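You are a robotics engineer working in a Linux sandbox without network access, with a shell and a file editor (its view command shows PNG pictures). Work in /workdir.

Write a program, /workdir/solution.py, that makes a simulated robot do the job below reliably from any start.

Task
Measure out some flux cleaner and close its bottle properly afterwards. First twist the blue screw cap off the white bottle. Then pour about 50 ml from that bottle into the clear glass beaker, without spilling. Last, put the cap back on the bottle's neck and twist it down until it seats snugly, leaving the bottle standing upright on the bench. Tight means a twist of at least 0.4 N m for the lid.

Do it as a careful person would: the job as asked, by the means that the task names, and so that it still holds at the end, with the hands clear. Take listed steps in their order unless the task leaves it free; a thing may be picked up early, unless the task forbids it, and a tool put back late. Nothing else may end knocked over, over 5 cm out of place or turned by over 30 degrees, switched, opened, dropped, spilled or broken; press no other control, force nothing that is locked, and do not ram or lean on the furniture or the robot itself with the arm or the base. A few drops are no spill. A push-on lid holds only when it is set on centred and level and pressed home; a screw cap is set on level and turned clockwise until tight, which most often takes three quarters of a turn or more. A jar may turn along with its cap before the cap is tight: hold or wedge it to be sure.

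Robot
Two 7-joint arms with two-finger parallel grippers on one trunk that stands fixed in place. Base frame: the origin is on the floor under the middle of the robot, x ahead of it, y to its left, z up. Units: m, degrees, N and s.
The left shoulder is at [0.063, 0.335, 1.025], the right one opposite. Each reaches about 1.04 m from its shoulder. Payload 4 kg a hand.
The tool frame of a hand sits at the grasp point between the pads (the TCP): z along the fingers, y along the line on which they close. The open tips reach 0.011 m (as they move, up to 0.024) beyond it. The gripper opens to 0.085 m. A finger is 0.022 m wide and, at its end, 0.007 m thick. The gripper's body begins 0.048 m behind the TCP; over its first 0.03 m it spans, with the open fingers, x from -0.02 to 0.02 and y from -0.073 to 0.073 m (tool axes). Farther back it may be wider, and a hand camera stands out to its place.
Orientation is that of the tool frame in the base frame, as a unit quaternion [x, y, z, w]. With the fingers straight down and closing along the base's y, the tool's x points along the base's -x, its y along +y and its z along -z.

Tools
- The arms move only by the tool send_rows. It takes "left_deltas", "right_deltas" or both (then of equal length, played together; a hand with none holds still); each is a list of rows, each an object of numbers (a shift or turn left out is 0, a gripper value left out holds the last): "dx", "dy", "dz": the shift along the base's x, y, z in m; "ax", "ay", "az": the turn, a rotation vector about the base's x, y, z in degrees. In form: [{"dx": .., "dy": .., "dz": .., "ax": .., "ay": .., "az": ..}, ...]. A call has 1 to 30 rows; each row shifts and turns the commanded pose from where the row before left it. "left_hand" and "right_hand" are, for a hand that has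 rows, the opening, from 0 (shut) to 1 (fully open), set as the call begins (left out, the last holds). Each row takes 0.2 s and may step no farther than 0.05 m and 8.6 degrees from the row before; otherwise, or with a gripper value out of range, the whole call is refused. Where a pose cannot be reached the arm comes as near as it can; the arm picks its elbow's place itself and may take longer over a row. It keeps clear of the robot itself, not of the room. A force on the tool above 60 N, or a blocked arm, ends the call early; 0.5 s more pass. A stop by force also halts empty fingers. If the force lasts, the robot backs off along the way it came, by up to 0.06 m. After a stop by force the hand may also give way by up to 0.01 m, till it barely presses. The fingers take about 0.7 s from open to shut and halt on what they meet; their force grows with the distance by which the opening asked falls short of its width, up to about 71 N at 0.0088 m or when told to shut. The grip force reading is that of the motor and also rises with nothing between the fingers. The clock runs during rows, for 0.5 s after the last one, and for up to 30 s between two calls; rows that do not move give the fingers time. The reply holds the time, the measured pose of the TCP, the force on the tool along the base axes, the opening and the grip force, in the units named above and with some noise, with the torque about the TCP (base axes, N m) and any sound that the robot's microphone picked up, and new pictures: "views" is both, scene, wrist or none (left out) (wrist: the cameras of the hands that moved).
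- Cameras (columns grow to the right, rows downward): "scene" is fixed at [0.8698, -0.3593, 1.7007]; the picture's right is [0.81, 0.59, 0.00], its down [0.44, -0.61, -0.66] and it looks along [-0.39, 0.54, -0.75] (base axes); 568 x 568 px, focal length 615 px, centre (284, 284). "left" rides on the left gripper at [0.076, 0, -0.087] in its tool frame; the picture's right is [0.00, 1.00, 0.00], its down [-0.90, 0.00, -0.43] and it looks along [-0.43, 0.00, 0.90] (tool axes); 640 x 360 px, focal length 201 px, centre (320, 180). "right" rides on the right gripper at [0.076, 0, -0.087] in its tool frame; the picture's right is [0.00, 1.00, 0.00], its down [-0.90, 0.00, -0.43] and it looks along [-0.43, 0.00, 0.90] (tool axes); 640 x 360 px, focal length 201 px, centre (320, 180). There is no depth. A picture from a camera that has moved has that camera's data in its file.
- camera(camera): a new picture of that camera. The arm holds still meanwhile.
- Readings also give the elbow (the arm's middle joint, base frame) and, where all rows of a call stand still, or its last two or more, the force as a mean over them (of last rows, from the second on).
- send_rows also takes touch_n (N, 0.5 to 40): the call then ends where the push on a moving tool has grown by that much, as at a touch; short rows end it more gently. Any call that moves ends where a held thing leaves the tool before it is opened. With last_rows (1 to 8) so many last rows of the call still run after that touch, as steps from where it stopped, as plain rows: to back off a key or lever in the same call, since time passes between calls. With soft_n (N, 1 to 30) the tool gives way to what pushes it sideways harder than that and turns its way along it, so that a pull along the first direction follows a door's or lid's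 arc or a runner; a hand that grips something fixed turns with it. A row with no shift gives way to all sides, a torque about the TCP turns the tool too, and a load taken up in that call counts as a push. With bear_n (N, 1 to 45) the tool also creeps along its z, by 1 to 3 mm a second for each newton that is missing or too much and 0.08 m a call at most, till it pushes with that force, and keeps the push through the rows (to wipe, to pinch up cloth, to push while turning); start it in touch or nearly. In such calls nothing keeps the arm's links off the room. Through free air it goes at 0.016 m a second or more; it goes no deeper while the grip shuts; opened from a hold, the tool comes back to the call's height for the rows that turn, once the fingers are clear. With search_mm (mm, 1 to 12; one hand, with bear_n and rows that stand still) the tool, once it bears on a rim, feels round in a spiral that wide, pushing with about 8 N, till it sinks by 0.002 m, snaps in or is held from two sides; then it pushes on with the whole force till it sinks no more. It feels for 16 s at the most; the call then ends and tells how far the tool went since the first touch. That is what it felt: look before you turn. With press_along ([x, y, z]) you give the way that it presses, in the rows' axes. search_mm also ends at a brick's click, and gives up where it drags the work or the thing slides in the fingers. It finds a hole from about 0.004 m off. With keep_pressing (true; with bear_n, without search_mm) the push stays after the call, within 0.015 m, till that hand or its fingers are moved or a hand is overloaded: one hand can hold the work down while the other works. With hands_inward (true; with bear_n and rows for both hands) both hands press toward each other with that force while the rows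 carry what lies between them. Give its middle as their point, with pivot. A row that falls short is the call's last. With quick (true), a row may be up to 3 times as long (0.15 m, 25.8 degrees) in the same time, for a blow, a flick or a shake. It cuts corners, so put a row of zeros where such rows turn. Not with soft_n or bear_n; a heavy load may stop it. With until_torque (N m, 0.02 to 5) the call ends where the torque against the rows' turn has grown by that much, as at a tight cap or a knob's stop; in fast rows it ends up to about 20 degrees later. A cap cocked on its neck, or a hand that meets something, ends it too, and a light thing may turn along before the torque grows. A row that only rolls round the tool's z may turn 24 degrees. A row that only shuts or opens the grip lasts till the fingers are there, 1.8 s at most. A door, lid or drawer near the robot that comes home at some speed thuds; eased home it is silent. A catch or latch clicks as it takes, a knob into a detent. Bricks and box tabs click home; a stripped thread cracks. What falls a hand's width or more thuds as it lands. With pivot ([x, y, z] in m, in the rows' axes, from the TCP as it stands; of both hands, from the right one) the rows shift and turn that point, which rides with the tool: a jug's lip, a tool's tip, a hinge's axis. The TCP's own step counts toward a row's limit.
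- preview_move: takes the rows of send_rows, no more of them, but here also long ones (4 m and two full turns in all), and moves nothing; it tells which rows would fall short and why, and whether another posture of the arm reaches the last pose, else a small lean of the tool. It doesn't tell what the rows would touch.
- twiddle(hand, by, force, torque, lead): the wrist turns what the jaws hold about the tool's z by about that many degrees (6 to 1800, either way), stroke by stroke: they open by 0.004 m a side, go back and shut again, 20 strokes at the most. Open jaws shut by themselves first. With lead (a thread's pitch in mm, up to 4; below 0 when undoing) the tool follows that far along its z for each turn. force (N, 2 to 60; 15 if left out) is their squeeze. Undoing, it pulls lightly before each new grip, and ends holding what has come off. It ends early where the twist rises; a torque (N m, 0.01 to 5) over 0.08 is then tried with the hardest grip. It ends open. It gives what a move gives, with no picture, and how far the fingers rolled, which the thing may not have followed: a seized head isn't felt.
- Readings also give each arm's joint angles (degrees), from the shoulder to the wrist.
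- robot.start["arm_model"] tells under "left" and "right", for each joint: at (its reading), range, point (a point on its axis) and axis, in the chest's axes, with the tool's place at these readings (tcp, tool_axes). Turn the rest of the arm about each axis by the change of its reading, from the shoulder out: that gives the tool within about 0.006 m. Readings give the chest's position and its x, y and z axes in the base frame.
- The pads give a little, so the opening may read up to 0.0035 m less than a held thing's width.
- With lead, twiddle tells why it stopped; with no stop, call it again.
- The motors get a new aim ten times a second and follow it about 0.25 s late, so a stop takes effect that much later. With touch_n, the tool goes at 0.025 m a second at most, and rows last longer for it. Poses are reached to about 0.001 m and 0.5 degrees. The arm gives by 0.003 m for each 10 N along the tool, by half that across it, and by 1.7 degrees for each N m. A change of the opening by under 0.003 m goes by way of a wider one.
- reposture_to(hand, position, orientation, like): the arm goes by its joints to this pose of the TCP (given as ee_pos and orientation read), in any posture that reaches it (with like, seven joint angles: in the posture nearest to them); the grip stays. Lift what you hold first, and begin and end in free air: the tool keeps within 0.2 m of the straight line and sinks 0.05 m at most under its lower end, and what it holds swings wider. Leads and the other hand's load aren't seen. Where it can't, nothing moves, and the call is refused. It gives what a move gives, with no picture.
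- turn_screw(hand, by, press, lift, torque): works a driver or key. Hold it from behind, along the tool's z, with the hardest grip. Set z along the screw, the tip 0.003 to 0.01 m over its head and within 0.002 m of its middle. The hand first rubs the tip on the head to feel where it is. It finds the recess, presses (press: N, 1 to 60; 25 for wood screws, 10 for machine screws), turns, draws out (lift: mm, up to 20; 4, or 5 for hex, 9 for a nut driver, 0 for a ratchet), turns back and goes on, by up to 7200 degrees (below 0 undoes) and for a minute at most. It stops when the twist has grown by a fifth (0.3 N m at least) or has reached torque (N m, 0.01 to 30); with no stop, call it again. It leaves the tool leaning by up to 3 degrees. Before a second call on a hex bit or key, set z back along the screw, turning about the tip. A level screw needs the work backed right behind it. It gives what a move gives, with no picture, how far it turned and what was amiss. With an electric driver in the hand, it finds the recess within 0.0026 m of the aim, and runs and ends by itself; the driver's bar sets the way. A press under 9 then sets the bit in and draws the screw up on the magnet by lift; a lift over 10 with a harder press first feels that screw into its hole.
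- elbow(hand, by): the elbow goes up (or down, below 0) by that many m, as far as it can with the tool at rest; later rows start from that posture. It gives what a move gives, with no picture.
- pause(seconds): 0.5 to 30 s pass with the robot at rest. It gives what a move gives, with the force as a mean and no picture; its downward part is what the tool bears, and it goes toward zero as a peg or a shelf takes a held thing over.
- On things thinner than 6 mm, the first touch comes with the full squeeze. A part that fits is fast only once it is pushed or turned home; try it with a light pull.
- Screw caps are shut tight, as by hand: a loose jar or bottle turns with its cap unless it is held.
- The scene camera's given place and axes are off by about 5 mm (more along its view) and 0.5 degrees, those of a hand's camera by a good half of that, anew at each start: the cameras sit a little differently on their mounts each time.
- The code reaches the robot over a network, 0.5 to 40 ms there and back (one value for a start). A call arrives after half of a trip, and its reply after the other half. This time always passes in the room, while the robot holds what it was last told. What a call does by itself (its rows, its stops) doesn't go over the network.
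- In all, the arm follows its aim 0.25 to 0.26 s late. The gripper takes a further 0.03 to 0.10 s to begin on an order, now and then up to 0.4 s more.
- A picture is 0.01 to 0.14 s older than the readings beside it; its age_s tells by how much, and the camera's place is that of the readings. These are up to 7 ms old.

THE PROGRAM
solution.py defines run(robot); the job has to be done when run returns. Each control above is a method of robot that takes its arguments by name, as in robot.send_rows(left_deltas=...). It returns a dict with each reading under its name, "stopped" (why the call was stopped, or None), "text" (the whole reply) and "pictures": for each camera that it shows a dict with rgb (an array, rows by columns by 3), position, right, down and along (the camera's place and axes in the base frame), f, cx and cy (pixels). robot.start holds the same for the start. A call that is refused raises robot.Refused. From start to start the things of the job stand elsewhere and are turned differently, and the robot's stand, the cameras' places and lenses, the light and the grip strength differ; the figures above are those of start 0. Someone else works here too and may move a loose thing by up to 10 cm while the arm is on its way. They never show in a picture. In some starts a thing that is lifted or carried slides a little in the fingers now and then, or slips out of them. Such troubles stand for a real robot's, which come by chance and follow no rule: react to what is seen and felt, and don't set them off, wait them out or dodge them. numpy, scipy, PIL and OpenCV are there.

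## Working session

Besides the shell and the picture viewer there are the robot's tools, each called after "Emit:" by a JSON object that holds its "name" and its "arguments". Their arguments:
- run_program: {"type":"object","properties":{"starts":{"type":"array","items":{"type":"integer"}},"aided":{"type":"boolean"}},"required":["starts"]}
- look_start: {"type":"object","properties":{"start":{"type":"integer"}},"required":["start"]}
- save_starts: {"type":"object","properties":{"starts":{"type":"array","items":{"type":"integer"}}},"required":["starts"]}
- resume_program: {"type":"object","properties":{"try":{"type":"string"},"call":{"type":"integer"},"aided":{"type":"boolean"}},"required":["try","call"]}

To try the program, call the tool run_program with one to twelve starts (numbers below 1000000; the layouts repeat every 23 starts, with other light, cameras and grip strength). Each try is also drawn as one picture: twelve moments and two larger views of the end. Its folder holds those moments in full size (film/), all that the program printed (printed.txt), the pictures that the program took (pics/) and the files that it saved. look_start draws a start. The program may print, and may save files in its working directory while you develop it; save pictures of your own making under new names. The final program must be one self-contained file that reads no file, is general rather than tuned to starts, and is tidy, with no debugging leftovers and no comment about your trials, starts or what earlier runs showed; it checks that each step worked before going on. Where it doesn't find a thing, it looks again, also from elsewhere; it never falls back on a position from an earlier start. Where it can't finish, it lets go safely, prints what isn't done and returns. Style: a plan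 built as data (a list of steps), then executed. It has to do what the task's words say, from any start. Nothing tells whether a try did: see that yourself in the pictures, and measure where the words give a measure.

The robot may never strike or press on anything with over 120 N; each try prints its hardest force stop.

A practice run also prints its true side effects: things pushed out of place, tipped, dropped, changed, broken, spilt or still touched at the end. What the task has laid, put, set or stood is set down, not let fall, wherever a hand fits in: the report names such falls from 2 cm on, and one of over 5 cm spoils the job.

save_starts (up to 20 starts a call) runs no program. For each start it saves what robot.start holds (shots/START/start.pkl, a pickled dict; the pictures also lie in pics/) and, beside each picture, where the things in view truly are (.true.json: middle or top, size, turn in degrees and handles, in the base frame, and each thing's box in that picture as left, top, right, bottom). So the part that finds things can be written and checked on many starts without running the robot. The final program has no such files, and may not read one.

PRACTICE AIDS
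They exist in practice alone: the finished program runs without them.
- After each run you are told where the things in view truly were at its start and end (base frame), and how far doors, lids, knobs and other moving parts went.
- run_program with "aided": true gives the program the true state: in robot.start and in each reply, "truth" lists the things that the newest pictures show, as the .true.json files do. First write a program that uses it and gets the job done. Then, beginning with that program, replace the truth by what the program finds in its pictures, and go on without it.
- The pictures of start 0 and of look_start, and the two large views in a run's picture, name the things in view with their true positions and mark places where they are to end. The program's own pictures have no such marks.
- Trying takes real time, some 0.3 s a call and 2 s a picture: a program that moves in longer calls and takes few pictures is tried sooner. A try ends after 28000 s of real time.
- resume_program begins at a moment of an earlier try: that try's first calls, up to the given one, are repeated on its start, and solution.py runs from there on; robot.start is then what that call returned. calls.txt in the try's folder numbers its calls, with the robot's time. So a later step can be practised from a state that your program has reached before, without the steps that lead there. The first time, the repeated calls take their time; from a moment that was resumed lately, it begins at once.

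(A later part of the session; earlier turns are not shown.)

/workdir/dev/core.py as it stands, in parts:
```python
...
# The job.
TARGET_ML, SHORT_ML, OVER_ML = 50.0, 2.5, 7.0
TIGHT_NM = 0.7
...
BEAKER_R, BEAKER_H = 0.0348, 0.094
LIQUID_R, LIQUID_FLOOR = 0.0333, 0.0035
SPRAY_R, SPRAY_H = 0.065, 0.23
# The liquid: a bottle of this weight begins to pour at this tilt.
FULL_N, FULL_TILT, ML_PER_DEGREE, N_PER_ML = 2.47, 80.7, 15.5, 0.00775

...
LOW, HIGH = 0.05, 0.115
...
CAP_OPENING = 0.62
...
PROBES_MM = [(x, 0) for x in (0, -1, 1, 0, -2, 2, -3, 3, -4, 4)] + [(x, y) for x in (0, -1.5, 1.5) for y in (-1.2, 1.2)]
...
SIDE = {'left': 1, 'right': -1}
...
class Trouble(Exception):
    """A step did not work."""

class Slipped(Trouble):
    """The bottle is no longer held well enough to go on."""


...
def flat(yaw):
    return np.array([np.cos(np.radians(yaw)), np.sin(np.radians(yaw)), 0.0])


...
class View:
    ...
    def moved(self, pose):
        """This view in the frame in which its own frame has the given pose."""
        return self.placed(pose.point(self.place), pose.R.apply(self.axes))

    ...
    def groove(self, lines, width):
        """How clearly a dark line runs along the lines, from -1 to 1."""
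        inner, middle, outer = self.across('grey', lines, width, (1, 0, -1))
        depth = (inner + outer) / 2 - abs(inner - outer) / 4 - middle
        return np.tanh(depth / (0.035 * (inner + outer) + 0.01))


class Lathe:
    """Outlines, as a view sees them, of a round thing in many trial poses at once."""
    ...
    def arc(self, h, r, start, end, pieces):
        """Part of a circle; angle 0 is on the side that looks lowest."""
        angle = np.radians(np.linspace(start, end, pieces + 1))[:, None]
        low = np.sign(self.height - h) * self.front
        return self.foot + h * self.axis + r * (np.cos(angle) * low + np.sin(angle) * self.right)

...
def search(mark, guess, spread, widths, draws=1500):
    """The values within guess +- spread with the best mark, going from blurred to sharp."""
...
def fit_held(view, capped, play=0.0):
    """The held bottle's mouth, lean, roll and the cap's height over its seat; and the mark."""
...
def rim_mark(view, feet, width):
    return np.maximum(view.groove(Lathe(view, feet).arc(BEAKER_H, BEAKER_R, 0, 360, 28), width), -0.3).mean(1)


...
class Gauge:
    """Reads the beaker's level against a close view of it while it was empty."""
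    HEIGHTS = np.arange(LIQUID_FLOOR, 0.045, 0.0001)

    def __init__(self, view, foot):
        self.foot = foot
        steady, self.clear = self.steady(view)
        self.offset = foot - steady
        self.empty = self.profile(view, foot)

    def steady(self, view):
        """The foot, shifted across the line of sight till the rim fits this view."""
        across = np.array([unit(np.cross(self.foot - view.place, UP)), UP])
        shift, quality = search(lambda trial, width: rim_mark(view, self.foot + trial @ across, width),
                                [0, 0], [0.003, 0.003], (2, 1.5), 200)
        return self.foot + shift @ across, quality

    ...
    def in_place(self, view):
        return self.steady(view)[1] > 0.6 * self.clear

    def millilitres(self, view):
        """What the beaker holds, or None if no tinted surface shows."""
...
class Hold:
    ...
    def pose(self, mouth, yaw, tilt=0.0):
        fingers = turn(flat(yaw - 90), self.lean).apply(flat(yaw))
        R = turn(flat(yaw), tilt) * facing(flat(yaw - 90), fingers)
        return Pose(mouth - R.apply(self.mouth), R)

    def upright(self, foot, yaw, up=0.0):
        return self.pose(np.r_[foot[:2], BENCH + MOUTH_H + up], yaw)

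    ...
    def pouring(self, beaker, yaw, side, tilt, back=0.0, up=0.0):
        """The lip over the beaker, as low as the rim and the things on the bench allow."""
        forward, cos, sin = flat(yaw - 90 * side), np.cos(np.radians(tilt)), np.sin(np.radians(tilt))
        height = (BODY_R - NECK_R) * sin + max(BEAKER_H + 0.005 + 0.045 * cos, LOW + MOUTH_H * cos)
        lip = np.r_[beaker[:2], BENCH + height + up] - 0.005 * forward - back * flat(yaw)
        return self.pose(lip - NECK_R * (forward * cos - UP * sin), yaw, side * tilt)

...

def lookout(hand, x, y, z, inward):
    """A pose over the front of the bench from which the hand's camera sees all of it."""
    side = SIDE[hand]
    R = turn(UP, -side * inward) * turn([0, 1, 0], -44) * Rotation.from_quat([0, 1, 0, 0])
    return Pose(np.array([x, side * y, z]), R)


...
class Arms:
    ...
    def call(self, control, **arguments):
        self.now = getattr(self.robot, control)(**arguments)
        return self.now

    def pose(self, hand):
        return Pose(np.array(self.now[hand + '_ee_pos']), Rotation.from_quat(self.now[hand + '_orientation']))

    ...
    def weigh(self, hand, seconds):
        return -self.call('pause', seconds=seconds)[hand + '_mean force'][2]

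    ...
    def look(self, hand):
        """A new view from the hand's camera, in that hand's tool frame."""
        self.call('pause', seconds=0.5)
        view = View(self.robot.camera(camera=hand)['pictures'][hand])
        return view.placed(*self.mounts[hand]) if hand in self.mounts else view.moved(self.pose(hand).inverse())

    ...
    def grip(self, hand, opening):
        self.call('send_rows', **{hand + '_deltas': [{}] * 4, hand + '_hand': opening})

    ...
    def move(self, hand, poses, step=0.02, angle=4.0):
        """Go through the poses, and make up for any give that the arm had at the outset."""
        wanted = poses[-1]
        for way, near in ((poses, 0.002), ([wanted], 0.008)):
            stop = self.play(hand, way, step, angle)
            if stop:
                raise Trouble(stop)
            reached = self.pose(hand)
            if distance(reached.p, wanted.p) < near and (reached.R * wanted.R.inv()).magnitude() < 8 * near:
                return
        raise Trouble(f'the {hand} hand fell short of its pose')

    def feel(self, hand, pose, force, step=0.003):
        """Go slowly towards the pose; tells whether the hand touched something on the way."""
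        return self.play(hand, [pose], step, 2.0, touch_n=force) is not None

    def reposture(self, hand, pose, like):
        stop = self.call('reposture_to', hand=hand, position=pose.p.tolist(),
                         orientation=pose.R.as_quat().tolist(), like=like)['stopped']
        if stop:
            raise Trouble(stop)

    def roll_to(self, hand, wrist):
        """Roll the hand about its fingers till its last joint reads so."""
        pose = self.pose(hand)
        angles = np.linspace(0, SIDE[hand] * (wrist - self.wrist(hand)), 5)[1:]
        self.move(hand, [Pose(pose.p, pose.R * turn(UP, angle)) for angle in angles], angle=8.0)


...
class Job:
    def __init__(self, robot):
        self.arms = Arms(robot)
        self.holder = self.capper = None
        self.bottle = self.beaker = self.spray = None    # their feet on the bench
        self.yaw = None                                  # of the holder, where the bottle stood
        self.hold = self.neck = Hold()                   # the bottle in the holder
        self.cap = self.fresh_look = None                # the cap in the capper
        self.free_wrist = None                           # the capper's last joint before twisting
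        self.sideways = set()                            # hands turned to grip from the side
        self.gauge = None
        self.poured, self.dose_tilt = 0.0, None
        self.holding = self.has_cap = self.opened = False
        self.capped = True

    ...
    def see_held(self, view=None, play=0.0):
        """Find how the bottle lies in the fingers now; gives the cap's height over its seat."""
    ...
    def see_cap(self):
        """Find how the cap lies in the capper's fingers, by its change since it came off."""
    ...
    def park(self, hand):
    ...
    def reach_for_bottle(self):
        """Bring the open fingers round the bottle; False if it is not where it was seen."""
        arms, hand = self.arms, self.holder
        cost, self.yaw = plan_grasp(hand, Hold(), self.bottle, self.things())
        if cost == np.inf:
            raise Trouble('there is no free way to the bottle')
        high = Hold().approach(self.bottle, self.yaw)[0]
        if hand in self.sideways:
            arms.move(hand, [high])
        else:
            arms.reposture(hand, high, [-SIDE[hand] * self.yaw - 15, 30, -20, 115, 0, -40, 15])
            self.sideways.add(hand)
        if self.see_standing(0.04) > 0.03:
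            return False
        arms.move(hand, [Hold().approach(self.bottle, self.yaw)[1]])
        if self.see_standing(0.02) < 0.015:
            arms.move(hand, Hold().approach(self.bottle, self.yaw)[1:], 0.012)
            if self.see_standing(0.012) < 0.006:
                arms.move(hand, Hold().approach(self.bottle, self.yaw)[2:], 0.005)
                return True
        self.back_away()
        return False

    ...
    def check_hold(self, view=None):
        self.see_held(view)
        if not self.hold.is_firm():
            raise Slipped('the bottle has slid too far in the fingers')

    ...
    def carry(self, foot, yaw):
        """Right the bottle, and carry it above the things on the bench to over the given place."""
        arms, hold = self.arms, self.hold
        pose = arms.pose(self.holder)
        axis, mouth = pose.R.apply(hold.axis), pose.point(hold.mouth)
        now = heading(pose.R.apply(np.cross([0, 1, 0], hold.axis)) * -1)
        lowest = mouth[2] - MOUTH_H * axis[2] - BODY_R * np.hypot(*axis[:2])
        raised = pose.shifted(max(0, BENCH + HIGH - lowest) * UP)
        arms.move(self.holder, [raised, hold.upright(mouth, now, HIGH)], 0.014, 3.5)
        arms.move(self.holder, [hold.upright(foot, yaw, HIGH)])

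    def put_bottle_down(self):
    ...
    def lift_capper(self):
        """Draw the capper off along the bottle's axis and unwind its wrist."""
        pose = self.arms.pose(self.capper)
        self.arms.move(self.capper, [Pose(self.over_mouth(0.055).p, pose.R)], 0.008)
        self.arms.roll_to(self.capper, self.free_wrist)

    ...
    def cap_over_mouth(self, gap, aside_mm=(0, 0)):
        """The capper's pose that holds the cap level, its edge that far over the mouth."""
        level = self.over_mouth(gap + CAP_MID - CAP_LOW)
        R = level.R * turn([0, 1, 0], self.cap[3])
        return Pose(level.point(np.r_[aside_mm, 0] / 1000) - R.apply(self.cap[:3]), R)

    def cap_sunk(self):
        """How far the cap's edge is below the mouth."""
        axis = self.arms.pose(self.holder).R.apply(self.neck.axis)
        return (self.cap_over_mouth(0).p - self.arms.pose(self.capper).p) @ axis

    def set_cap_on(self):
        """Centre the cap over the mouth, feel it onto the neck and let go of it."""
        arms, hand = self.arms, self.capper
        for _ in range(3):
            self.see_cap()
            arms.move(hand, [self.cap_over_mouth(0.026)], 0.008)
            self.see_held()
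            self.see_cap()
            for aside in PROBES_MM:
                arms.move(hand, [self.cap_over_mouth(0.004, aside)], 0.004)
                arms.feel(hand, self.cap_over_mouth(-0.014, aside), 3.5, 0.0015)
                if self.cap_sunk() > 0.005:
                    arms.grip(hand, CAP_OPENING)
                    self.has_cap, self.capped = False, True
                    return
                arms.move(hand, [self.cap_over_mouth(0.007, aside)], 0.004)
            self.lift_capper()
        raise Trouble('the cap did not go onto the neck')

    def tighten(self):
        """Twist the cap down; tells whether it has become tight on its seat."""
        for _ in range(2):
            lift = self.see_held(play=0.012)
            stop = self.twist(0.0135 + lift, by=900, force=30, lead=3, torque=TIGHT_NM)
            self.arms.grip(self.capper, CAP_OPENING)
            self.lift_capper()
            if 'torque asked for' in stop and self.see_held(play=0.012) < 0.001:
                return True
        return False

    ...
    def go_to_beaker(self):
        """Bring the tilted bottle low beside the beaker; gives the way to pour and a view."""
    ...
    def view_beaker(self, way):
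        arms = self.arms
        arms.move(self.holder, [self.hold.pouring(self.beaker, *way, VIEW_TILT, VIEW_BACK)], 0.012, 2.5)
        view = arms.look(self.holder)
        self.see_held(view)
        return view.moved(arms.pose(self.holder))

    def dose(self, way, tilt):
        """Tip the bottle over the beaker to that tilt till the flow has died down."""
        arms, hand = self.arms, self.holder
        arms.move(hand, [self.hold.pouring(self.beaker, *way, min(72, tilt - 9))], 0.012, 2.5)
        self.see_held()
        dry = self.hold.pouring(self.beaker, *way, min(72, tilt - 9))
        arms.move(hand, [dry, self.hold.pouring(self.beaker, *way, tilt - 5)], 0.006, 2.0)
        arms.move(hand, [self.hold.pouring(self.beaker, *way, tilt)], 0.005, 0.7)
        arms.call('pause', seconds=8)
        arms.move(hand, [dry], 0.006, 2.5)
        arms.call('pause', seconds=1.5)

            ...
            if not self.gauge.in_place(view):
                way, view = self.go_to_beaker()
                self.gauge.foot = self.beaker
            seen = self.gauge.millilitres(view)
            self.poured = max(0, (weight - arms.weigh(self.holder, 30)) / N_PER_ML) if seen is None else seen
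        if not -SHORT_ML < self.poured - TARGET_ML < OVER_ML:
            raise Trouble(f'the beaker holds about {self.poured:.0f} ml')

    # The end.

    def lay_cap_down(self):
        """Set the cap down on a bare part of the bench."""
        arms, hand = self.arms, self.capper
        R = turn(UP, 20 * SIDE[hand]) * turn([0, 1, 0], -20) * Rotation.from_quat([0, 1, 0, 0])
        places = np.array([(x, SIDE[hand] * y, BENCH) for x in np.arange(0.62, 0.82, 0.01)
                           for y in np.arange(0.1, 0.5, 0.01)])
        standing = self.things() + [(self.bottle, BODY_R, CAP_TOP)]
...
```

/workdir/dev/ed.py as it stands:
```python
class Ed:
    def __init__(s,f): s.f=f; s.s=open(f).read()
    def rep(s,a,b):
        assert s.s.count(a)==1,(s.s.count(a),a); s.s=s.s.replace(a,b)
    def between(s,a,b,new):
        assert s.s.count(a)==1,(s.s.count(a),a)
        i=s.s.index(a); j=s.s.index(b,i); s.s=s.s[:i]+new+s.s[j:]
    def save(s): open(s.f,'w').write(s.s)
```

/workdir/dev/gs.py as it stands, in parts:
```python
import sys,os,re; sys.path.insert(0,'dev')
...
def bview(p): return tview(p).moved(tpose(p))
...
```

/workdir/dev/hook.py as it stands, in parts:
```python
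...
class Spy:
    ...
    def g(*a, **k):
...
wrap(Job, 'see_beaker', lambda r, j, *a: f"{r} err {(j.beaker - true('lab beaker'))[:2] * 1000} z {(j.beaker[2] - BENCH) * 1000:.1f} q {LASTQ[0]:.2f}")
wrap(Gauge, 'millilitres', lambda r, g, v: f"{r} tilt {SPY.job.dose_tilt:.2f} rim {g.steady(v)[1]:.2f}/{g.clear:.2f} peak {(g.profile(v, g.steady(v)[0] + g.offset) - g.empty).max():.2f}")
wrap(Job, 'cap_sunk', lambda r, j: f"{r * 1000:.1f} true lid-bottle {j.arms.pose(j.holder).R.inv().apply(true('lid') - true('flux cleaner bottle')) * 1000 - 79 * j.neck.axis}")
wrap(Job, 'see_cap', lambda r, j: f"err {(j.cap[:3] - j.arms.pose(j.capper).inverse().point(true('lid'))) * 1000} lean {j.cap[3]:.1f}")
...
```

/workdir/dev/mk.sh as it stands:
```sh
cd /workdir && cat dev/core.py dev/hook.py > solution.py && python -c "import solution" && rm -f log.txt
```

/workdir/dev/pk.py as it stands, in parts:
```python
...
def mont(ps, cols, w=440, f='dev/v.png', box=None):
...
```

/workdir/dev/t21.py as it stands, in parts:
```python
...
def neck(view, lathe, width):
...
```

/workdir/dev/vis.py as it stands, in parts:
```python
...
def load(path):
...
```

View /workdir/dev/v.png

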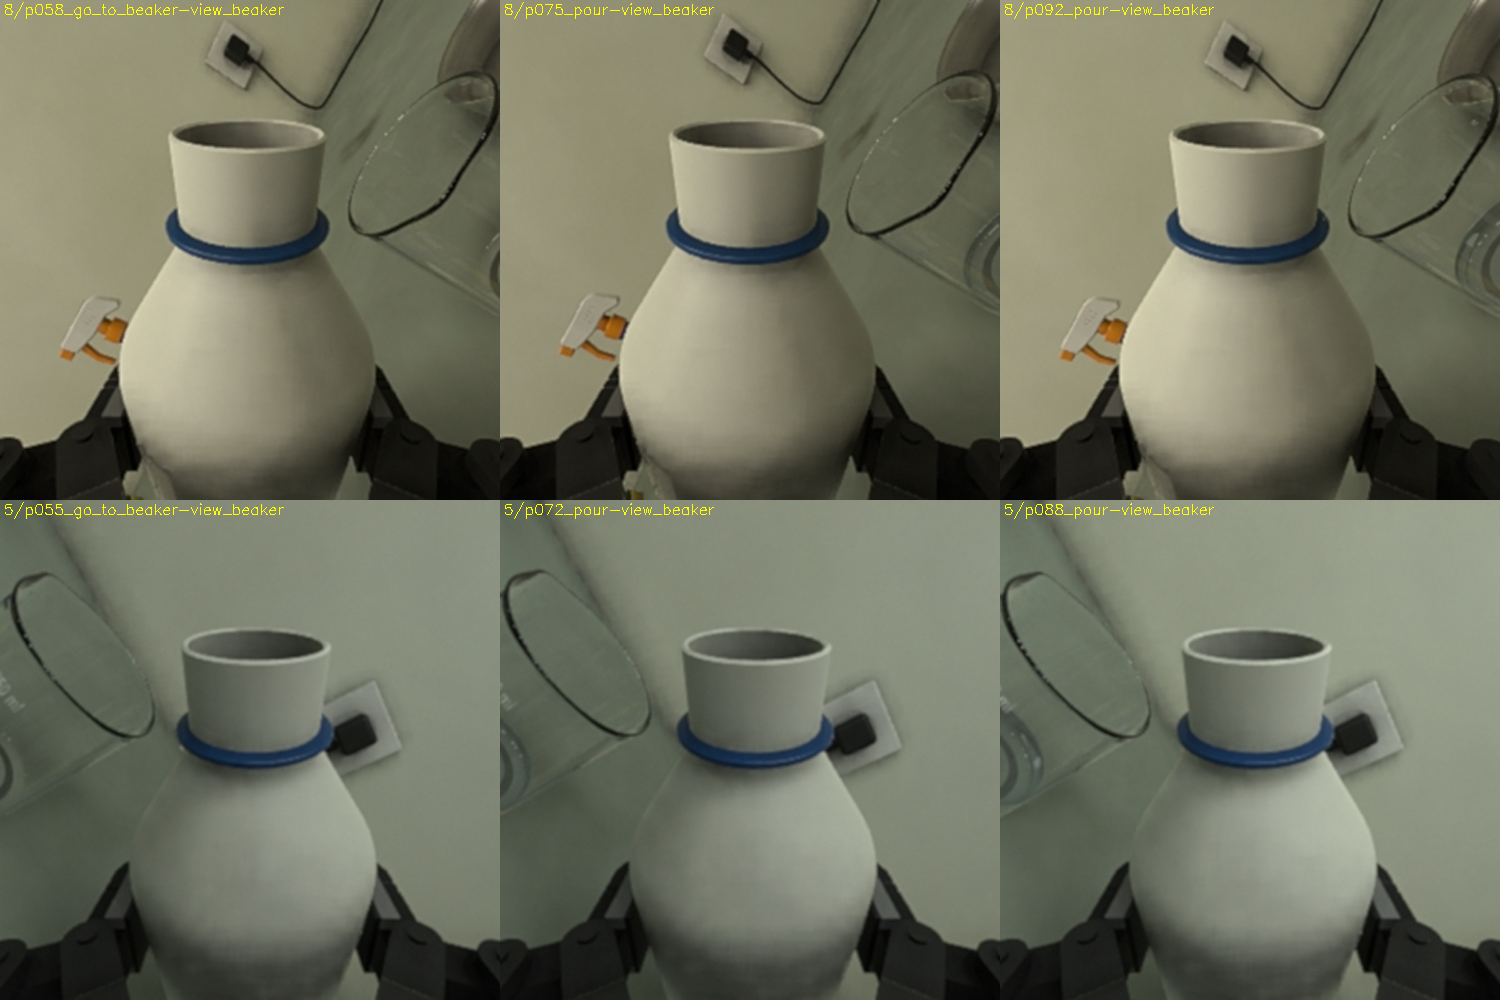

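```bash
cd /workdir && cat > dev/t27.py <<'E'
import sys,glob,pickle; sys.path.insert(0,'dev')
import numpy as np
np.set_printoptions(suppress=True,linewidth=200,precision=2)
for run in sys.argv[1:]:
    print(run); last=None
    for f in sorted(glob.glob(f'runs/{run}/p*.pkl')):
        d=pickle.load(open(f,'rb')); H=d['H']
        if not H: continue
        C='left' if H=='right' else 'right'; n=d['now']
        q=np.r_[n[H+'_joint angles'],n[C+'_joint angles']]
        if last is None or abs(q-last).max()>12: print(f.split('/')[-1][:26].ljust(26),H[0],q[:7].round().astype(int),np.round(n[H+'_elbow'],2),np.round(n[H+'_ee_pos'],2),'|',q[7:].round().astype(int)); last=q
d=pickle.load(open(glob.glob(f'runs/{run}/p000*.pkl')[0],'rb'))
E
python dev/t27.py 014_start10 014_start5 014_start9; python - <<'E'
import pickle
s=pickle.load(open('/workdir/shots/0/start.pkl','rb'))
m=s['arm_model']['right']
print(m if not isinstance(m,dict) else {k:v for k,v in m.items()})
E
sed -n 218,226p runs/014_start10/calls.txt | cut -c1-200
```

```text
014_start10
p016_reach_for_bottle-see_ r [-34  58 -61  70 -37  36  94] [ 0.35 -0.53  1.26] [ 0.78 -0.15  1.13] | [ 19 -14   8  93  26  63 146]
p020_reach_for_bottle-see_ r [-32  72 -63  73 -35  28 106] [ 0.39 -0.55  1.16] [ 0.8  -0.13  1.01] | [ 19 -14   8  93  26  63 146]
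p035_check_hold-see_held.p r [ 12  68 -64  67 -24 -14 101] [ 0.44 -0.26  1.19] [0.71 0.29 1.06] | [ 19 -14   8  93  26  63 146]
p040_take_cap_off-see_held r [ 12  68 -64  67 -24 -14 101] [ 0.44 -0.26  1.19] [0.71 0.29 1.06] | [  7  27  21  49 -22  87 127]
p049_take_cap_off-see_held r [ 12  67 -63  67 -24 -14 101] [ 0.44 -0.26  1.19] [0.71 0.29 1.06] | [  3  28  13  48 -19  86 113]
p060_pour-go_to_beaker.pkl r [ 14  52 -41  85 -48 -70 119] [ 0.38 -0.26  1.29] [ 0.8  -0.05  1.09] | [ 18 -14   8  93  25  63 146]
p074_dose-see_held.pkl     r [ 18  65 -33  67 -43 -64 130] [ 0.42 -0.22  1.21] [ 0.88 -0.05  1.02] | [ 18 -14   8  93  25  63 146]
p082_pour-view_beaker.pkl  r [ 16  58 -39  82 -47 -74 116] [ 0.4  -0.24  1.25] [ 0.8  -0.05  1.03] | [ 18 -14   8  93  25  63 146]
p090_dose-see_held.pkl     r [ 19  65 -33  64 -46 -66 132] [ 0.42 -0.21  1.2 ] [ 0.88 -0.05  1.02] | [ 18 -14   8  93  25  63 146]
p099_pour-view_beaker.pkl  r [ 18  59 -40  79 -50 -75 119] [ 0.4  -0.23  1.24] [ 0.81 -0.05  1.03] | [ 18 -14   8  93  25  63 146]
p108_dose-see_held.pkl     r [ 20  67 -34  60 -48 -67 135] [ 0.42 -0.2   1.19] [ 0.89 -0.04  1.02] | [ 18 -14   8  93  25  63 146]
p116_pour-view_beaker.pkl  r [ 18  59 -39  79 -50 -75 119] [ 0.4  -0.23  1.25] [ 0.81 -0.05  1.03] | [ 18 -14   8  93  25  63 146]
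p127_check_hold-see_held.p r [ 15  65 -64  63 -61 -17 136] [ 0.43 -0.24  1.21] [0.71 0.29 1.07] | [ 18 -14   8  93  25  63 146]
p131_set_cap_on-see_cap.pk r [ 15  65 -64  63 -61 -17 136] [ 0.43 -0.24  1.21] [0.71 0.29 1.07] | [  4  29  19  46 -23  90 128]
p164_tighten-see_held.pkl  r [ 16  65 -61  63 -63 -16 136] [ 0.43 -0.24  1.2 ] [0.72 0.29 1.05] | [-13  32 -22  45   1  86 129]
p183_take_cap_off-see_held r [ 16  65 -60  63 -63 -16 135] [ 0.43 -0.23  1.21] [0.72 0.29 1.05] | [-13  32 -22  44   1  87 113]
014_start5
p014_reach_for_bottle-see_ r [ -5  14 -25 127  33 -39 -16] [ 0.16 -0.35  1.43] [ 0.57 -0.05  1.13] | [ 18 -14   8  93  24  63 147]
p017_reach_for_bottle-see_ r [  3  36 -19 130  22 -60   4] [ 0.31 -0.32  1.36] [ 0.59 -0.04  1.  ] | [ 18 -14   8  93  24  63 147]
p020_reach_for_bottle-see_ r [  9  42 -18 117  19 -53   5] [ 0.34 -0.29  1.34] [0.65 0.01 0.99] | [ 18 -14   8  93  24  63 147]
p031_check_hold-see_held.p r [ 26  54 -22  68  39 -19   6] [ 0.37 -0.18  1.27] [0.71 0.29 1.06] | [ 18 -14   8  93  24  63 147]
p035_take_cap_off-see_held r [ 26  54 -23  68  40 -18   6] [ 0.37 -0.18  1.27] [0.71 0.29 1.06] | [  4  29  20  46 -24  90 128]
p044_take_cap_off-see_held r [ 26  54 -23  68  40 -18   6] [ 0.37 -0.18  1.27] [0.71 0.29 1.06] | [  2  29  13  46 -19  88 115]
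p052_pour-go_to_beaker.pkl r [ 31  37  24 108  -1 -46  47] [ 0.28 -0.21  1.36] [ 0.78 -0.17  1.09] | [ 17 -14   7  93  25  63 147]
p064_dose-see_held.pkl     r [ 31  53  28  93  -4 -48  53] [ 0.35 -0.16  1.27] [ 0.87 -0.16  1.02] | [ 17 -14   7  93  25  63 147]
p072_pour-view_beaker.pkl  r [ 29  45  23 109  -2 -56  45] [ 0.32 -0.19  1.32] [ 0.79 -0.18  1.02] | [ 17 -14   7  93  25  63 147]
p080_dose-see_held.pkl     r [ 31  53  28  93  -5 -48  54] [ 0.35 -0.16  1.27] [ 0.87 -0.15  1.02] | [ 17 -14   7  93  25  63 147]
p088_pour-view_beaker.pkl  r [ 28  45  23 109  -1 -55  45] [ 0.33 -0.19  1.32] [ 0.79 -0.18  1.02] | [ 17 -14   7  93  25  63 147]
p098_check_hold-see_held.p r [ 27  54 -22  69  39 -19   6] [ 0.36 -0.18  1.27] [0.71 0.29 1.07] | [ 17 -14   7  93  25  63 147]
p101_set_cap_on-see_cap.pk r [ 27  54 -22  69  39 -19   6] [ 0.36 -0.18  1.27] [0.71 0.29 1.07] | [  3  28  17  47 -22  89 128]
p119_tighten-see_held.pkl  r [ 27  54 -22  69  39 -20   6] [ 0.37 -0.18  1.27] [0.71 0.29 1.06] | [ -3  28   2  47 -13  86 121]
p125_put_bottle_down-see_h r [  6  28 -22 112  23 -36  -6] [ 0.25 -0.31  1.4 ] [0.65 0.01 1.1 ] | [  4 -13  -1  93  19  61 151]
014_start9
p014_reach_for_bottle-see_ r [ 21  33 -10  92  -6 -24  11] [ 0.28 -0.25  1.38] [0.75 0.04 1.13] | [ 11 -14   3  93  22  62 149]
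p017_reach_for_bottle-see_ r [ 21  48 -11  94  -3 -39  10] [ 0.35 -0.22  1.31] [0.77 0.05 1.  ] | [ 11 -14   3  93  22  62 149]
p020_reach_for_bottle-see_ r [ 23  57 -10  75  -3 -30  10] [ 0.39 -0.2   1.26] [0.84 0.09 0.99] | [ 11 -14   3  93  22  62 149]
p030_check_hold-see_held.p r [ 23  56 -32  68  29 -15  23] [ 0.38 -0.2   1.26] [0.71 0.29 1.06] | [ 11 -14   3  93  22  62 149]
p037_take_cap_off-see_held r [ 24  55 -31  66  28 -10  22] [ 0.38 -0.19  1.27] [0.71 0.29 1.07] | [  1  28  11  47 -18  88 125]
p046_take_cap_off-see_held r [ 24  55 -31  66  28 -10  22] [ 0.38 -0.19  1.27] [0.71 0.29 1.07] | [ -2  27   6  48 -16  86 112]
p055_pour-go_to_beaker.pkl r [ 37  52  38  76  -3 -23  33] [ 0.34 -0.14  1.28] [ 0.91 -0.12  1.09] | [ 10 -14   3  93  22  62 149]
p067_dose-see_held.pkl     r [ 38  72  53  55 -19 -15  40] [ 0.38 -0.09  1.15] [ 0.99 -0.1   1.02] | [ 10 -14   3  93  22  62 149]
p075_pour-view_beaker.pkl  r [ 40  59  42  79 -10 -27  34] [ 0.34 -0.1   1.24] [ 0.91 -0.12  1.03] | [ 10 -14   3  93  22  62 149]
p083_dose-see_held.pkl     r [ 38  72  53  55 -18 -14  40] [ 0.38 -0.09  1.15] [ 0.99 -0.09  1.02] | [ 10 -14   3  93  22  62 149]
p091_pour-view_beaker.pkl  r [ 40  58  41  78  -9 -26  34] [ 0.34 -0.1   1.24] [ 0.91 -0.12  1.03] | [ 10 -14   3  93  22  62 149]
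p102_check_hold-see_held.p r [ 28  54 -27  62  14  -2  32] [ 0.36 -0.18  1.28] [0.71 0.3  1.07] | [ 10 -14   3  93  22  62 149]
p105_set_cap_on-see_cap.pk r [ 28  54 -27  62  14  -2  32] [ 0.36 -0.18  1.28] [0.71 0.3  1.07] | [  1  28  11  47 -18  88 125]
p126_tighten-see_held.pkl  r [ 27  54 -28  62  15  -3  32] [ 0.37 -0.18  1.27] [0.71 0.3  1.07] | [ -6  29  -5  46  -9  87 124]
p132_put_bottle_down-see_h r [28 47  0 62 -5  2  5] [ 0.33 -0.19  1.31] [0.85 0.09 1.11] | [ -3 -14  -6  92  17  61 154]
p143_put_bottle_down-see_s r [ 26  36  -4  86  -4 -20   6] [ 0.29 -0.23  1.36] [0.78 0.06 1.13] | [ -3 -14  -6  92  17  61 154]
{'at': [32.16, 9.93, -5.78, 66.12, 1.02, 103.99, 142.39], 'range': [[-175.0, 175.0], [-126.0, 126.0], [-175.0, 175.0], [2.0, 145.0], [-175.0, 175.0], [-117.0, 117.0], [-175.0, 175.0]], 'point': [[0.06, -0.33, -0.1284], [0.0629, -0.3346, 0.0], [0.097, -0.3206, 0.2072], [0.1237, -0.2963, 0.4146], [0.2801, -0.1679, 0.4651], [0.3614, -0.105, 0.4907], [0.3613, -0.1048, 0.3233]], 'axis': [[0.0, 0.0, 1.0], [-0.5323, 0.8465, 0.0], [-0.1459, -0.0918, -0.985], [-0.6136, 0.7895, 0.0174], [-0.7687, -0.5921, -0.242], [-0.6102, 0.7922, 0.0], [-0.0001, -0.0001, 1.0]], 'slides': [False, False, False, False, False, False, False], 'tcp': [0.3613, -0.1048, 0.1812], 'tool_axes': [[-1.0, 0.0001, -0.0001], [0.0001, 1.0, 0.0001], [0.0001, 0.0001, -1.0]]}
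218 1119.1 s send_rows
219 1120.1 s pause
220 1120.1 s camera
221 1123.0 s send_rows
222 1126.2 s send_rows
223 1128.7 s send_rows
224 1129.5 s send_rows
225 1132.0 s pause
226 1138.5 s send_rows
```

```bash
cd /workdir && grep -h "lid IN HAND" runs/01[1-4]*/log.txt | cut -c1-110 | awk '{$2="";print}' | head -70; cat dev/show.py | head -40
```

```text
37  take_cap_off/twist twiddle lid IN HAND [-1.1 -0. 16.8] tilt 22; it has come off its thread and is st
162  clear_hands/lay_cap_down send_rows lid IN HAND [-0.4 0.3 11.3] tilt 21;
37  take_cap_off/twist twiddle lid IN HAND [ 1.1 0.2 16.8] tilt 22; it has come off its thread and is st
89  recap/set_cap_on send_rows lid IN HAND [ 0.9 -0.1 13.9] tilt 31;
101  recap/set_cap_on send_rows lid IN HAND [ 0.7 0.2 10.2] tilt 31;
37  take_cap_off/twist twiddle lid IN HAND [-0.6 0.1 15.5] tilt 22; it has come off its thread and is s
42  take_cap_off/twist twiddle lid IN HAND [-0.2 0. 17.1] tilt 22; it has come off its thread and is st
42  take_cap_off/twist twiddle lid IN HAND [-0.1 0.3 16.7] tilt 21; it has come off its thread and is st
102  recap/bring_capper send_rows lid IN HAND [ 0.1 -0.4 13.1] tilt 22;
39  take_cap_off/twist twiddle lid IN HAND [ 0.5 -0.6 16.5] tilt 22; it has come off its thread and is st
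39  take_cap_off/twist twiddle flux IN HAND [-8.2 -0.2 -2.1] tilt 22; lid IN HAND [ 1.8 0. 17.5] tilt 2
42  take_cap_off/lift_capper send_rows lid IN HAND [ 2.1 0.3 14.4] tilt 21;
158  recap/set_cap_on send_rows lid IN HAND [ 2.2 0.1 11.8] tilt 22;
44  take_cap_off/twist twiddle lid IN HAND [ 0.4 -0.2 14.7] tilt 21; it has come off its thread and is s
43  take_cap_off/twist twiddle lid IN HAND [-0.6 -0.2 15.6] tilt 21; it has come off its thread and is st
44  take_cap_off/twist twiddle lid IN HAND [-0.5 -0.5 15.1] tilt 22; it has come off its thread and is s
60  take_cap_off/twist twiddle lid IN HAND [ 0.1 -0.5 14.7] tilt 22; it has come off its thread and is s
131  present/carry send_rows lid IN HAND [ 0.3 -0.3 11.9] tilt 45;
136  recap/bring_capper send_rows lid IN HAND [ 0.3 -0.2 7.5] tilt 22;
43  take_cap_off/twist twiddle lid IN HAND [-0.4 0.2 15.5] tilt 21; it has come off its thread and is st
46  take_cap_off/lift_capper send_rows lid IN HAND [-1.1 0. 6.9] tilt 22;
137  recap/set_cap_on send_rows lid IN HAND [-0.3 -0. 3.4] tilt 22;
151  recap/set_cap_on send_rows lid IN HAND [-0.3 0. -0.1] tilt 21;
177  take_cap_off/twist twiddle lid IN HAND [-1.5 -0.2 16.3] tilt 21; it has come off its thread and is
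180  take_cap_off/lift_capper send_rows lid IN HAND [-0.4 0.1 10.7] tilt 21;
38  take_cap_off/twist twiddle lid IN HAND [-0.3 0.3 16.6] tilt 22; it has come off its thread and is st
40  take_cap_off/twist twiddle lid IN HAND [-0.7 0.2 16. ] tilt 22; it has come off its thread and is s
41  take_cap_off/twist twiddle lid IN HAND [-0.5 -0.4 16. ] tilt 21; it has come off its thread and is s
40  take_cap_off/twist twiddle lid IN HAND [-0.9 -0.1 16.8] tilt 22; it has come off its thread and is st
43  take_cap_off/lift_capper send_rows lid IN HAND [-1.5 -0.3 12.3] tilt 23;
import sys; sys.path.insert(0,'dev')
from pk import *
import core
from core import *
def tview(p):
    d=p['d']; v=View(p); return v.placed(*d['mounts'][p['cam']])
def tpose(p,h=None):
    d=p['d']; h=h or p['cam']; return Pose(np.array(d['now'][h+'_ee_pos']), Rotation.from_quat(d['now'][h+'_orientation']))
def truth(p,name):
    t=next((t for t in p['d']['truth'] or [] if t['name']==name),None); return t
def draw(p, v, lines, s=3, col=(255,0,0), im=None):
    if im is None: im=cv2.resize(np.ascontiguousarray(p['rgb']),None,fx=s,fy=s,interpolation=cv2.INTER_CUBIC)
    for l in lines:
        for q in v.pixels(l.reshape(-1,3)): cv2.circle(im,tuple(int(round((c+0.5)*s-0.5)) for c in q),1,col,-1)
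    return im
```

```bash
cd /workdir && cat > dev/t28.py <<'E'
from gs import *
import glob
ps=[]
for run in sorted(r for r in os.listdir('runs') if r[:3] in ('012','014')):
    v0=get(run,'*view_beaker')
    ds=get(run,'dose-see_held')
    if not ds: continue
    p=ds[0]; foot=p['d']['beaker']; g=Gauge(bview(v0[0]),foot); v=bview(p); ps.append(p)
    s,q=g.steady(v); outs=[]
    for d in (0.01,0.02,0.05):
        o=[]
        for a in range(0,360,45):
            g.foot=foot+d*flat(a); o.append(g.steady(v)[1])
        outs.append(max(o))
    print(run,round(g.clear,2),round(q,2),((s-foot)*1000).round(1),np.round(outs,2))
mont(ps[:6],3,w=520)
E
cd /workdir && python dev/t28.py
```

```text
012_start1 0.68 0.33 [-0.   0.1  1.2] [0.09 0.07 0.03]
012_start2 0.58 0.27 [ 0.  -0.2  1.1] [0.08 0.06 0.08]
012_start3 0.46 0.42 [0.  0.5 0.1] [0.08 0.12 0.07]
012_start4 0.6 0.19 [-0.1  0.4  1. ] [0.1  0.07 0.06]
012_start6 0.59 0.31 [-0.1 -1.1  1. ] [0.1  0.15 0.09]
014_start0 0.55 0.3 [-0.   2.4  1.3] [0.13 0.1  0.07]
014_start10 0.58 0.25 [0.  0.3 0.5] [0.12 0.13 0.09]
014_start5 0.5 0.29 [-0.2  0.7  1.6] [0.12 0.06 0.04]
014_start7 0.47 0.22 [ 0.3 -0.7  0.8] [0.13 0.09 0.14]
014_start8 0.4 0.3 [-0.1 -0.2  0.9] [0.11 0.09 0.06]
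014_start9 0.74 0.23 [-0.   0.7  0.4] [0.09 0.09 0.07]
```

View /workdir/dev/v.png

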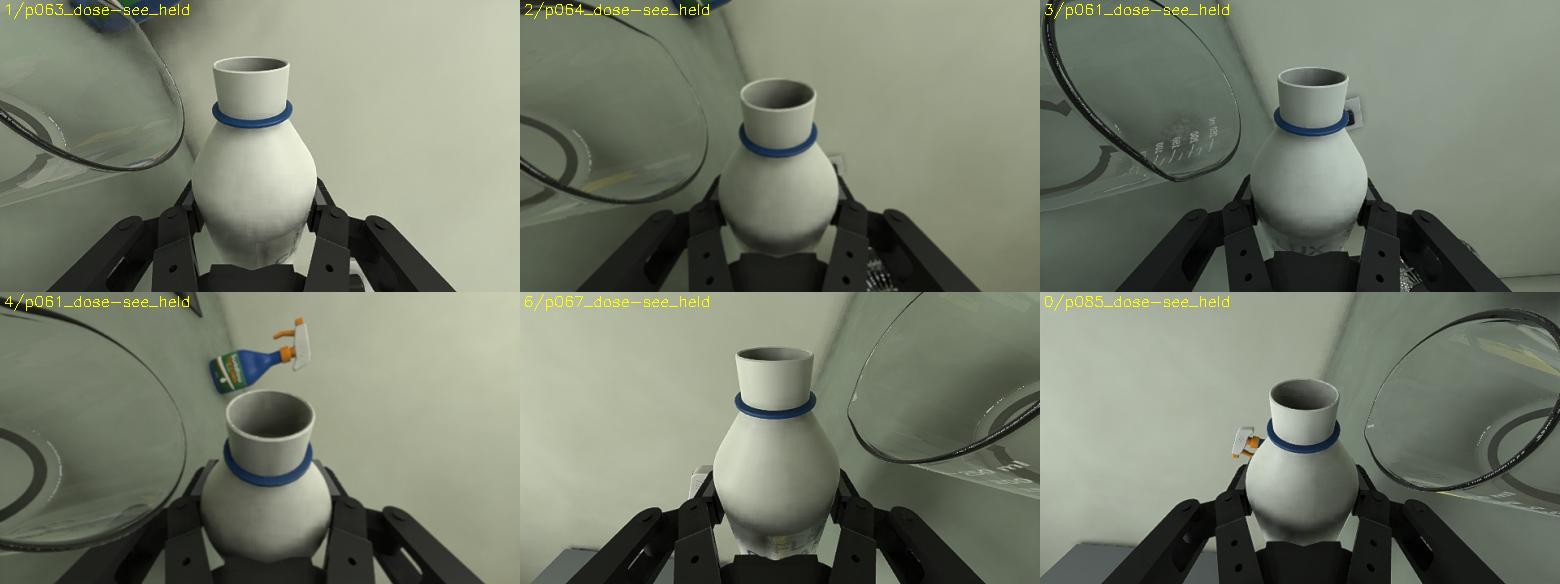

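```bash
cd /workdir && cat > dev/t28.py <<'E'
from gs import *
import glob
def far_mark(v,feet,w):
    return np.maximum(v.groove(Lathe(v,feet).arc(BEAKER_H,BEAKER_R,80,280,28),w),-0.3).mean(1)
for run in sorted(r for r in os.listdir('runs') if r[:3] in ('011','012','014')):
    ds=get(run,'dose-see_held')
    if not ds: continue
    p=ds[-1]; foot=p['d']['beaker']; v=bview(p); row=[]
    for fn,ws in ((rim_mark,(4,3)),(far_mark,(4,2.5))):
        mk=lambda t,w: fn(v,t,w)
        s,q=search(mk,foot,[0.006,0.006,0.002],ws,400)
        out=max(search(mk,foot+d*flat(a),[0.006,0.006,0.002],ws,400)[1] for d in (0.02,0.04,0.08) for a in range(0,360,60))
        row+=[round(q,2),round(out,2),((s-foot)*1000).round(1)]
    print(run,*row)
E
python dev/t28.py
```

```text
011_start2 0.38 0.1 [-1.5  0.5  1.8] 0.35 0.11 [2.9 1.6 0.1]
011_start4 0.44 0.14 [0.2 0.6 0.7] 0.65 0.21 [ 3.7  1.5 -1.1]
011_start6 0.42 0.14 [-1.3 -1.6  0.8] 0.46 0.12 [ 5.3 -0.6 -1.8]
012_start1 0.37 0.12 [-1.3  0.2  1.9] 0.39 0.12 [ 2.2  1.4 -0.2]
012_start2 0.44 0.16 [ 0.3 -0.6  0.4] 0.56 0.18 [ 2.2 -0.1  0. ]
012_start3 0.43 0.16 [0.5 0.5 0.3] 0.67 0.18 [ 4.7 -0.3 -1.8]
012_start4 0.5 0.13 [ 2.2  1.  -0.3] 0.85 0.19 [ 3.6  0.9 -1.1]
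012_start6 0.36 0.13 [-1.1 -1.2  1.4] 0.42 0.14 [ 4.7 -0.3 -1.2]
014_start0 0.45 0.15 [0.3 0.2 0.3] 0.71 0.13 [ 4.3  1.2 -1.4]
014_start10 0.42 0.17 [1. 0. 0.] 0.61 0.19 [ 4.4 -1.  -1.4]
014_start5 0.43 0.14 [-1.2  0.7  2. ] 0.41 0.16 [0.9 1.  1.1]
014_start7 0.4 0.22 [ 2.   1.3 -0.3] 0.51 0.3 [ 3.1  1.7 -1.1]
014_start8 0.36 0.09 [-1.6 -0.2  1.9] 0.5 0.13 [ 5.3 -1.9 -1.6]
014_start9 0.41 0.12 [0.5 0.4 0.2] 0.4 0.19 [ 1.8  0.3 -0.5]
```

```bash
cd /workdir && cp dev/core.py dev/core2.py && cat > dev/e1.py <<'E'
import sys; sys.path.insert(0,'dev')
from ed import Ed
e=Ed('dev/core.py')
e.rep("LIQUID_R, LIQUID_FLOOR = 0.0333, 0.0035","LIQUID_R, LIQUID_FLOOR = 0.0333, 0.0015")
e.rep("HEIGHTS = np.arange(LIQUID_FLOOR, 0.045, 0.0001)","HEIGHTS = np.arange(0.0035, 0.045, 0.0001)")
e.rep("TARGET_ML, SHORT_ML, OVER_ML = 50.0, 2.5, 7.0","TARGET_ML, DOSE_ML, SHORT_ML, OVER_ML = 50.0, 30.0, 3.5, 7.0")
e.rep("FULL_N, FULL_TILT, ML_PER_DEGREE, N_PER_ML = 2.47, 80.7, 15.5, 0.00775","FULL_N, FULL_TILT, ML_PER_DEGREE, N_PER_ML = 2.44, 80.7, 15.2, 0.00775")
e.rep("""        self.poured, self.dose_tilt = 0.0, None
""","""        self.poured, self.onset = 0.0, None              # and the tilt at which pouring began
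""")
e.between("    def dose(self, way, tilt):","    # The end.",'''    def beaker_is_below(self, view):
        return search(lambda feet, width: rim_mark(view, feet, width),
                      self.beaker, [0.006, 0.006, 0.002], (4, 3), 400)[1] > 0.25

    def dose(self, way, tilt):
        """Tip the bottle over the beaker till the flow has died down; gives the tilt reached."""
        arms, hand, dry = self.arms, self.holder, min(72, tilt - 9)
        arms.move(hand, [self.hold.pouring(self.beaker, *way, dry)], 0.012, 2.5)
        view = arms.look(hand)
        self.check_hold(view)
        if not self.beaker_is_below(view.moved(arms.pose(hand))):
            return None
        poses = [self.hold.pouring(self.beaker, *way, angle) for angle in (dry, tilt - 5, tilt)]
        arms.move(hand, poses[:2], 0.006, 2.0)
        arms.move(hand, poses[2:], 0.005, 0.7)
        arms.call('pause', seconds=8)
        reached = np.degrees(np.arccos(arms.pose(hand).R.apply(self.hold.axis)[2]))
        arms.move(hand, poses[:1], 0.006, 2.5)
        arms.call('pause', seconds=1.5)
        return reached

    def measure(self, view, full_weight):
        """Check the amount that the tilt tells against the level and, in doubt, the weight."""
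        seen = self.gauge.millilitres(view)
        if seen is None or abs(seen - self.poured) > 6:
            weighed = (full_weight - self.arms.weigh(self.holder, 30)) / N_PER_ML
            others = [weighed] if seen is None else [weighed, seen]
            amount = max(0, np.clip(self.poured, min(others) - 4, max(others) + 4))
            self.onset += (self.poured - amount) / ML_PER_DEGREE
            self.poured = amount

    def pour(self):
        self.park(self.capper)
        way, view = self.go_to_beaker()
        full_weight = self.arms.weigh(self.holder, 30) + self.poured * N_PER_ML
        if self.gauge is None:
            self.gauge = Gauge(view, self.beaker)
            self.onset = FULL_TILT - max(0, full_weight - FULL_N - 0.08) / N_PER_ML / ML_PER_DEGREE
        for _ in range(25):
            tilt = self.onset + min(TARGET_ML, self.poured + DOSE_ML) / ML_PER_DEGREE
            if self.poured > TARGET_ML - SHORT_ML or tilt > 100:
                break
            reached = self.dose(way, tilt)
            if reached is not None:
                self.poured = max(self.poured, (reached - self.onset) * ML_PER_DEGREE)
            view = self.view_beaker(way)
            self.gauge.foot = self.beaker
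            if reached is None or not self.gauge.in_place(view):
                way, view = self.go_to_beaker()
                self.gauge.foot = self.beaker
            if reached is not None:
                self.measure(view, full_weight)
        if not -SHORT_ML < self.poured - TARGET_ML < OVER_ML:
            raise Trouble(f'the beaker holds about {self.poured:.0f} ml')

''')
e.between("    def set_cap_on(self):","    def tighten(self):",'''    def cap_shows_on_neck(self):
        return fit_held(self.arms.look(self.holder), True, 0.014)[3] < 0.0085

    def set_cap_on(self):
        """Centre the cap over the mouth, feel it onto the neck and let go of it."""
        arms, hand = self.arms, self.capper
        for _ in range(6):
            self.see_cap()
            arms.move(hand, [self.cap_over_mouth(0.026)], 0.008)
            self.see_held()
            self.see_cap()
            for aside in PROBES_MM:
                arms.move(hand, [self.cap_over_mouth(0.004, aside)], 0.004)
                arms.feel(hand, self.cap_over_mouth(-0.014, aside), 3.5, 0.0015)
                on_rim = abs(self.cap_sunk()) < 0.003
                if not on_rim and self.cap_shows_on_neck():
                    arms.grip(hand, CAP_OPENING)
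                    self.has_cap, self.capped = False, True
                    return
                arms.move(hand, [self.cap_over_mouth(0.007, aside)], 0.004)
                if not on_rim:
                    break
            self.lift_capper()
        raise Trouble('the cap did not go onto the neck')

''')
e.rep('''    def roll_to(self, hand, wrist):''','''    def raise_elbow(self, hand):
        """Bring a sagging elbow up again, which keeps the wrist off its limits."""
        if abs(self.now[hand + '_joint angles'][2]) > 40:
            self.call('elbow', hand=hand, by=0.2)

    def roll_to(self, hand, wrist):''')
e.rep('''        arms.move(self.holder, [hold.upright(foot, yaw, HIGH)])
''','''        arms.raise_elbow(self.holder)
        try:
            arms.move(self.holder, [hold.upright(foot, yaw, HIGH)])
        except FellShort:
            arms.reposture(self.holder, hold.upright(foot, yaw, HIGH + 0.05), side_posture(self.holder, yaw))
            arms.move(self.holder, [hold.upright(foot, yaw, HIGH)])
''')
e.rep("[-SIDE[hand] * self.yaw - 15, 30, -20, 115, 0, -40, 15]","side_posture(hand, self.yaw)")
e.rep('''def lookout(hand''','''def side_posture(hand, yaw):
    """Joint angles, roughly, of an arm that grips from the side with its elbow up."""
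    return [-SIDE[hand] * yaw - 15, 30, -20, 115, 0, -40, 15]


def lookout(hand''')
e.rep("raise Trouble(f'the {hand} hand fell short of its pose')","raise FellShort(f'the {hand} hand fell short of its pose')")
e.rep('''class Slipped(Trouble):''','''class FellShort(Trouble):
    """An arm did not get to its pose."""


class Slipped(Trouble):''')
e.save()
h=Ed('dev/hook.py')
h.rep("tilt {SPY.job.dose_tilt:.2f} rim","model {SPY.job.poured:.1f} rim")
h.rep("- 79 * j.neck.axis}\")","- 79 * j.neck.axis}\" + (str(j.cap_shows_on_neck()) if abs(r) < 0.003 and PROBEPICS else ''))\nPROBEPICS = True\nwrap(Job, 'dose', lambda r, j, w, t: f'TILT {r} asked {t:.2f} true ml {15.2 * ((r or 0) - 80.71):.1f}')\nwrap(Job, 'measure', lambda r, j, *a: f'poured {j.poured:.1f}')\nwrap(Arms, 'raise_elbow', lambda r, a, h: f\"{a.now[h + '_joint angles']}\")\nwrap(Job, 'carry', lambda r, j, *a: f\"{j.arms.now[j.holder + '_joint angles']}\")")
h.save()
E
python dev/e1.py && sh dev/mk.sh; grep -n "side_posture" dev/core.py
```

```text
520:def side_posture(hand, yaw):
747:            arms.reposture(hand, high, side_posture(hand, self.yaw))
820:            arms.reposture(self.holder, hold.upright(foot, yaw, HIGH + 0.05), side_posture(self.holder, yaw))
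```

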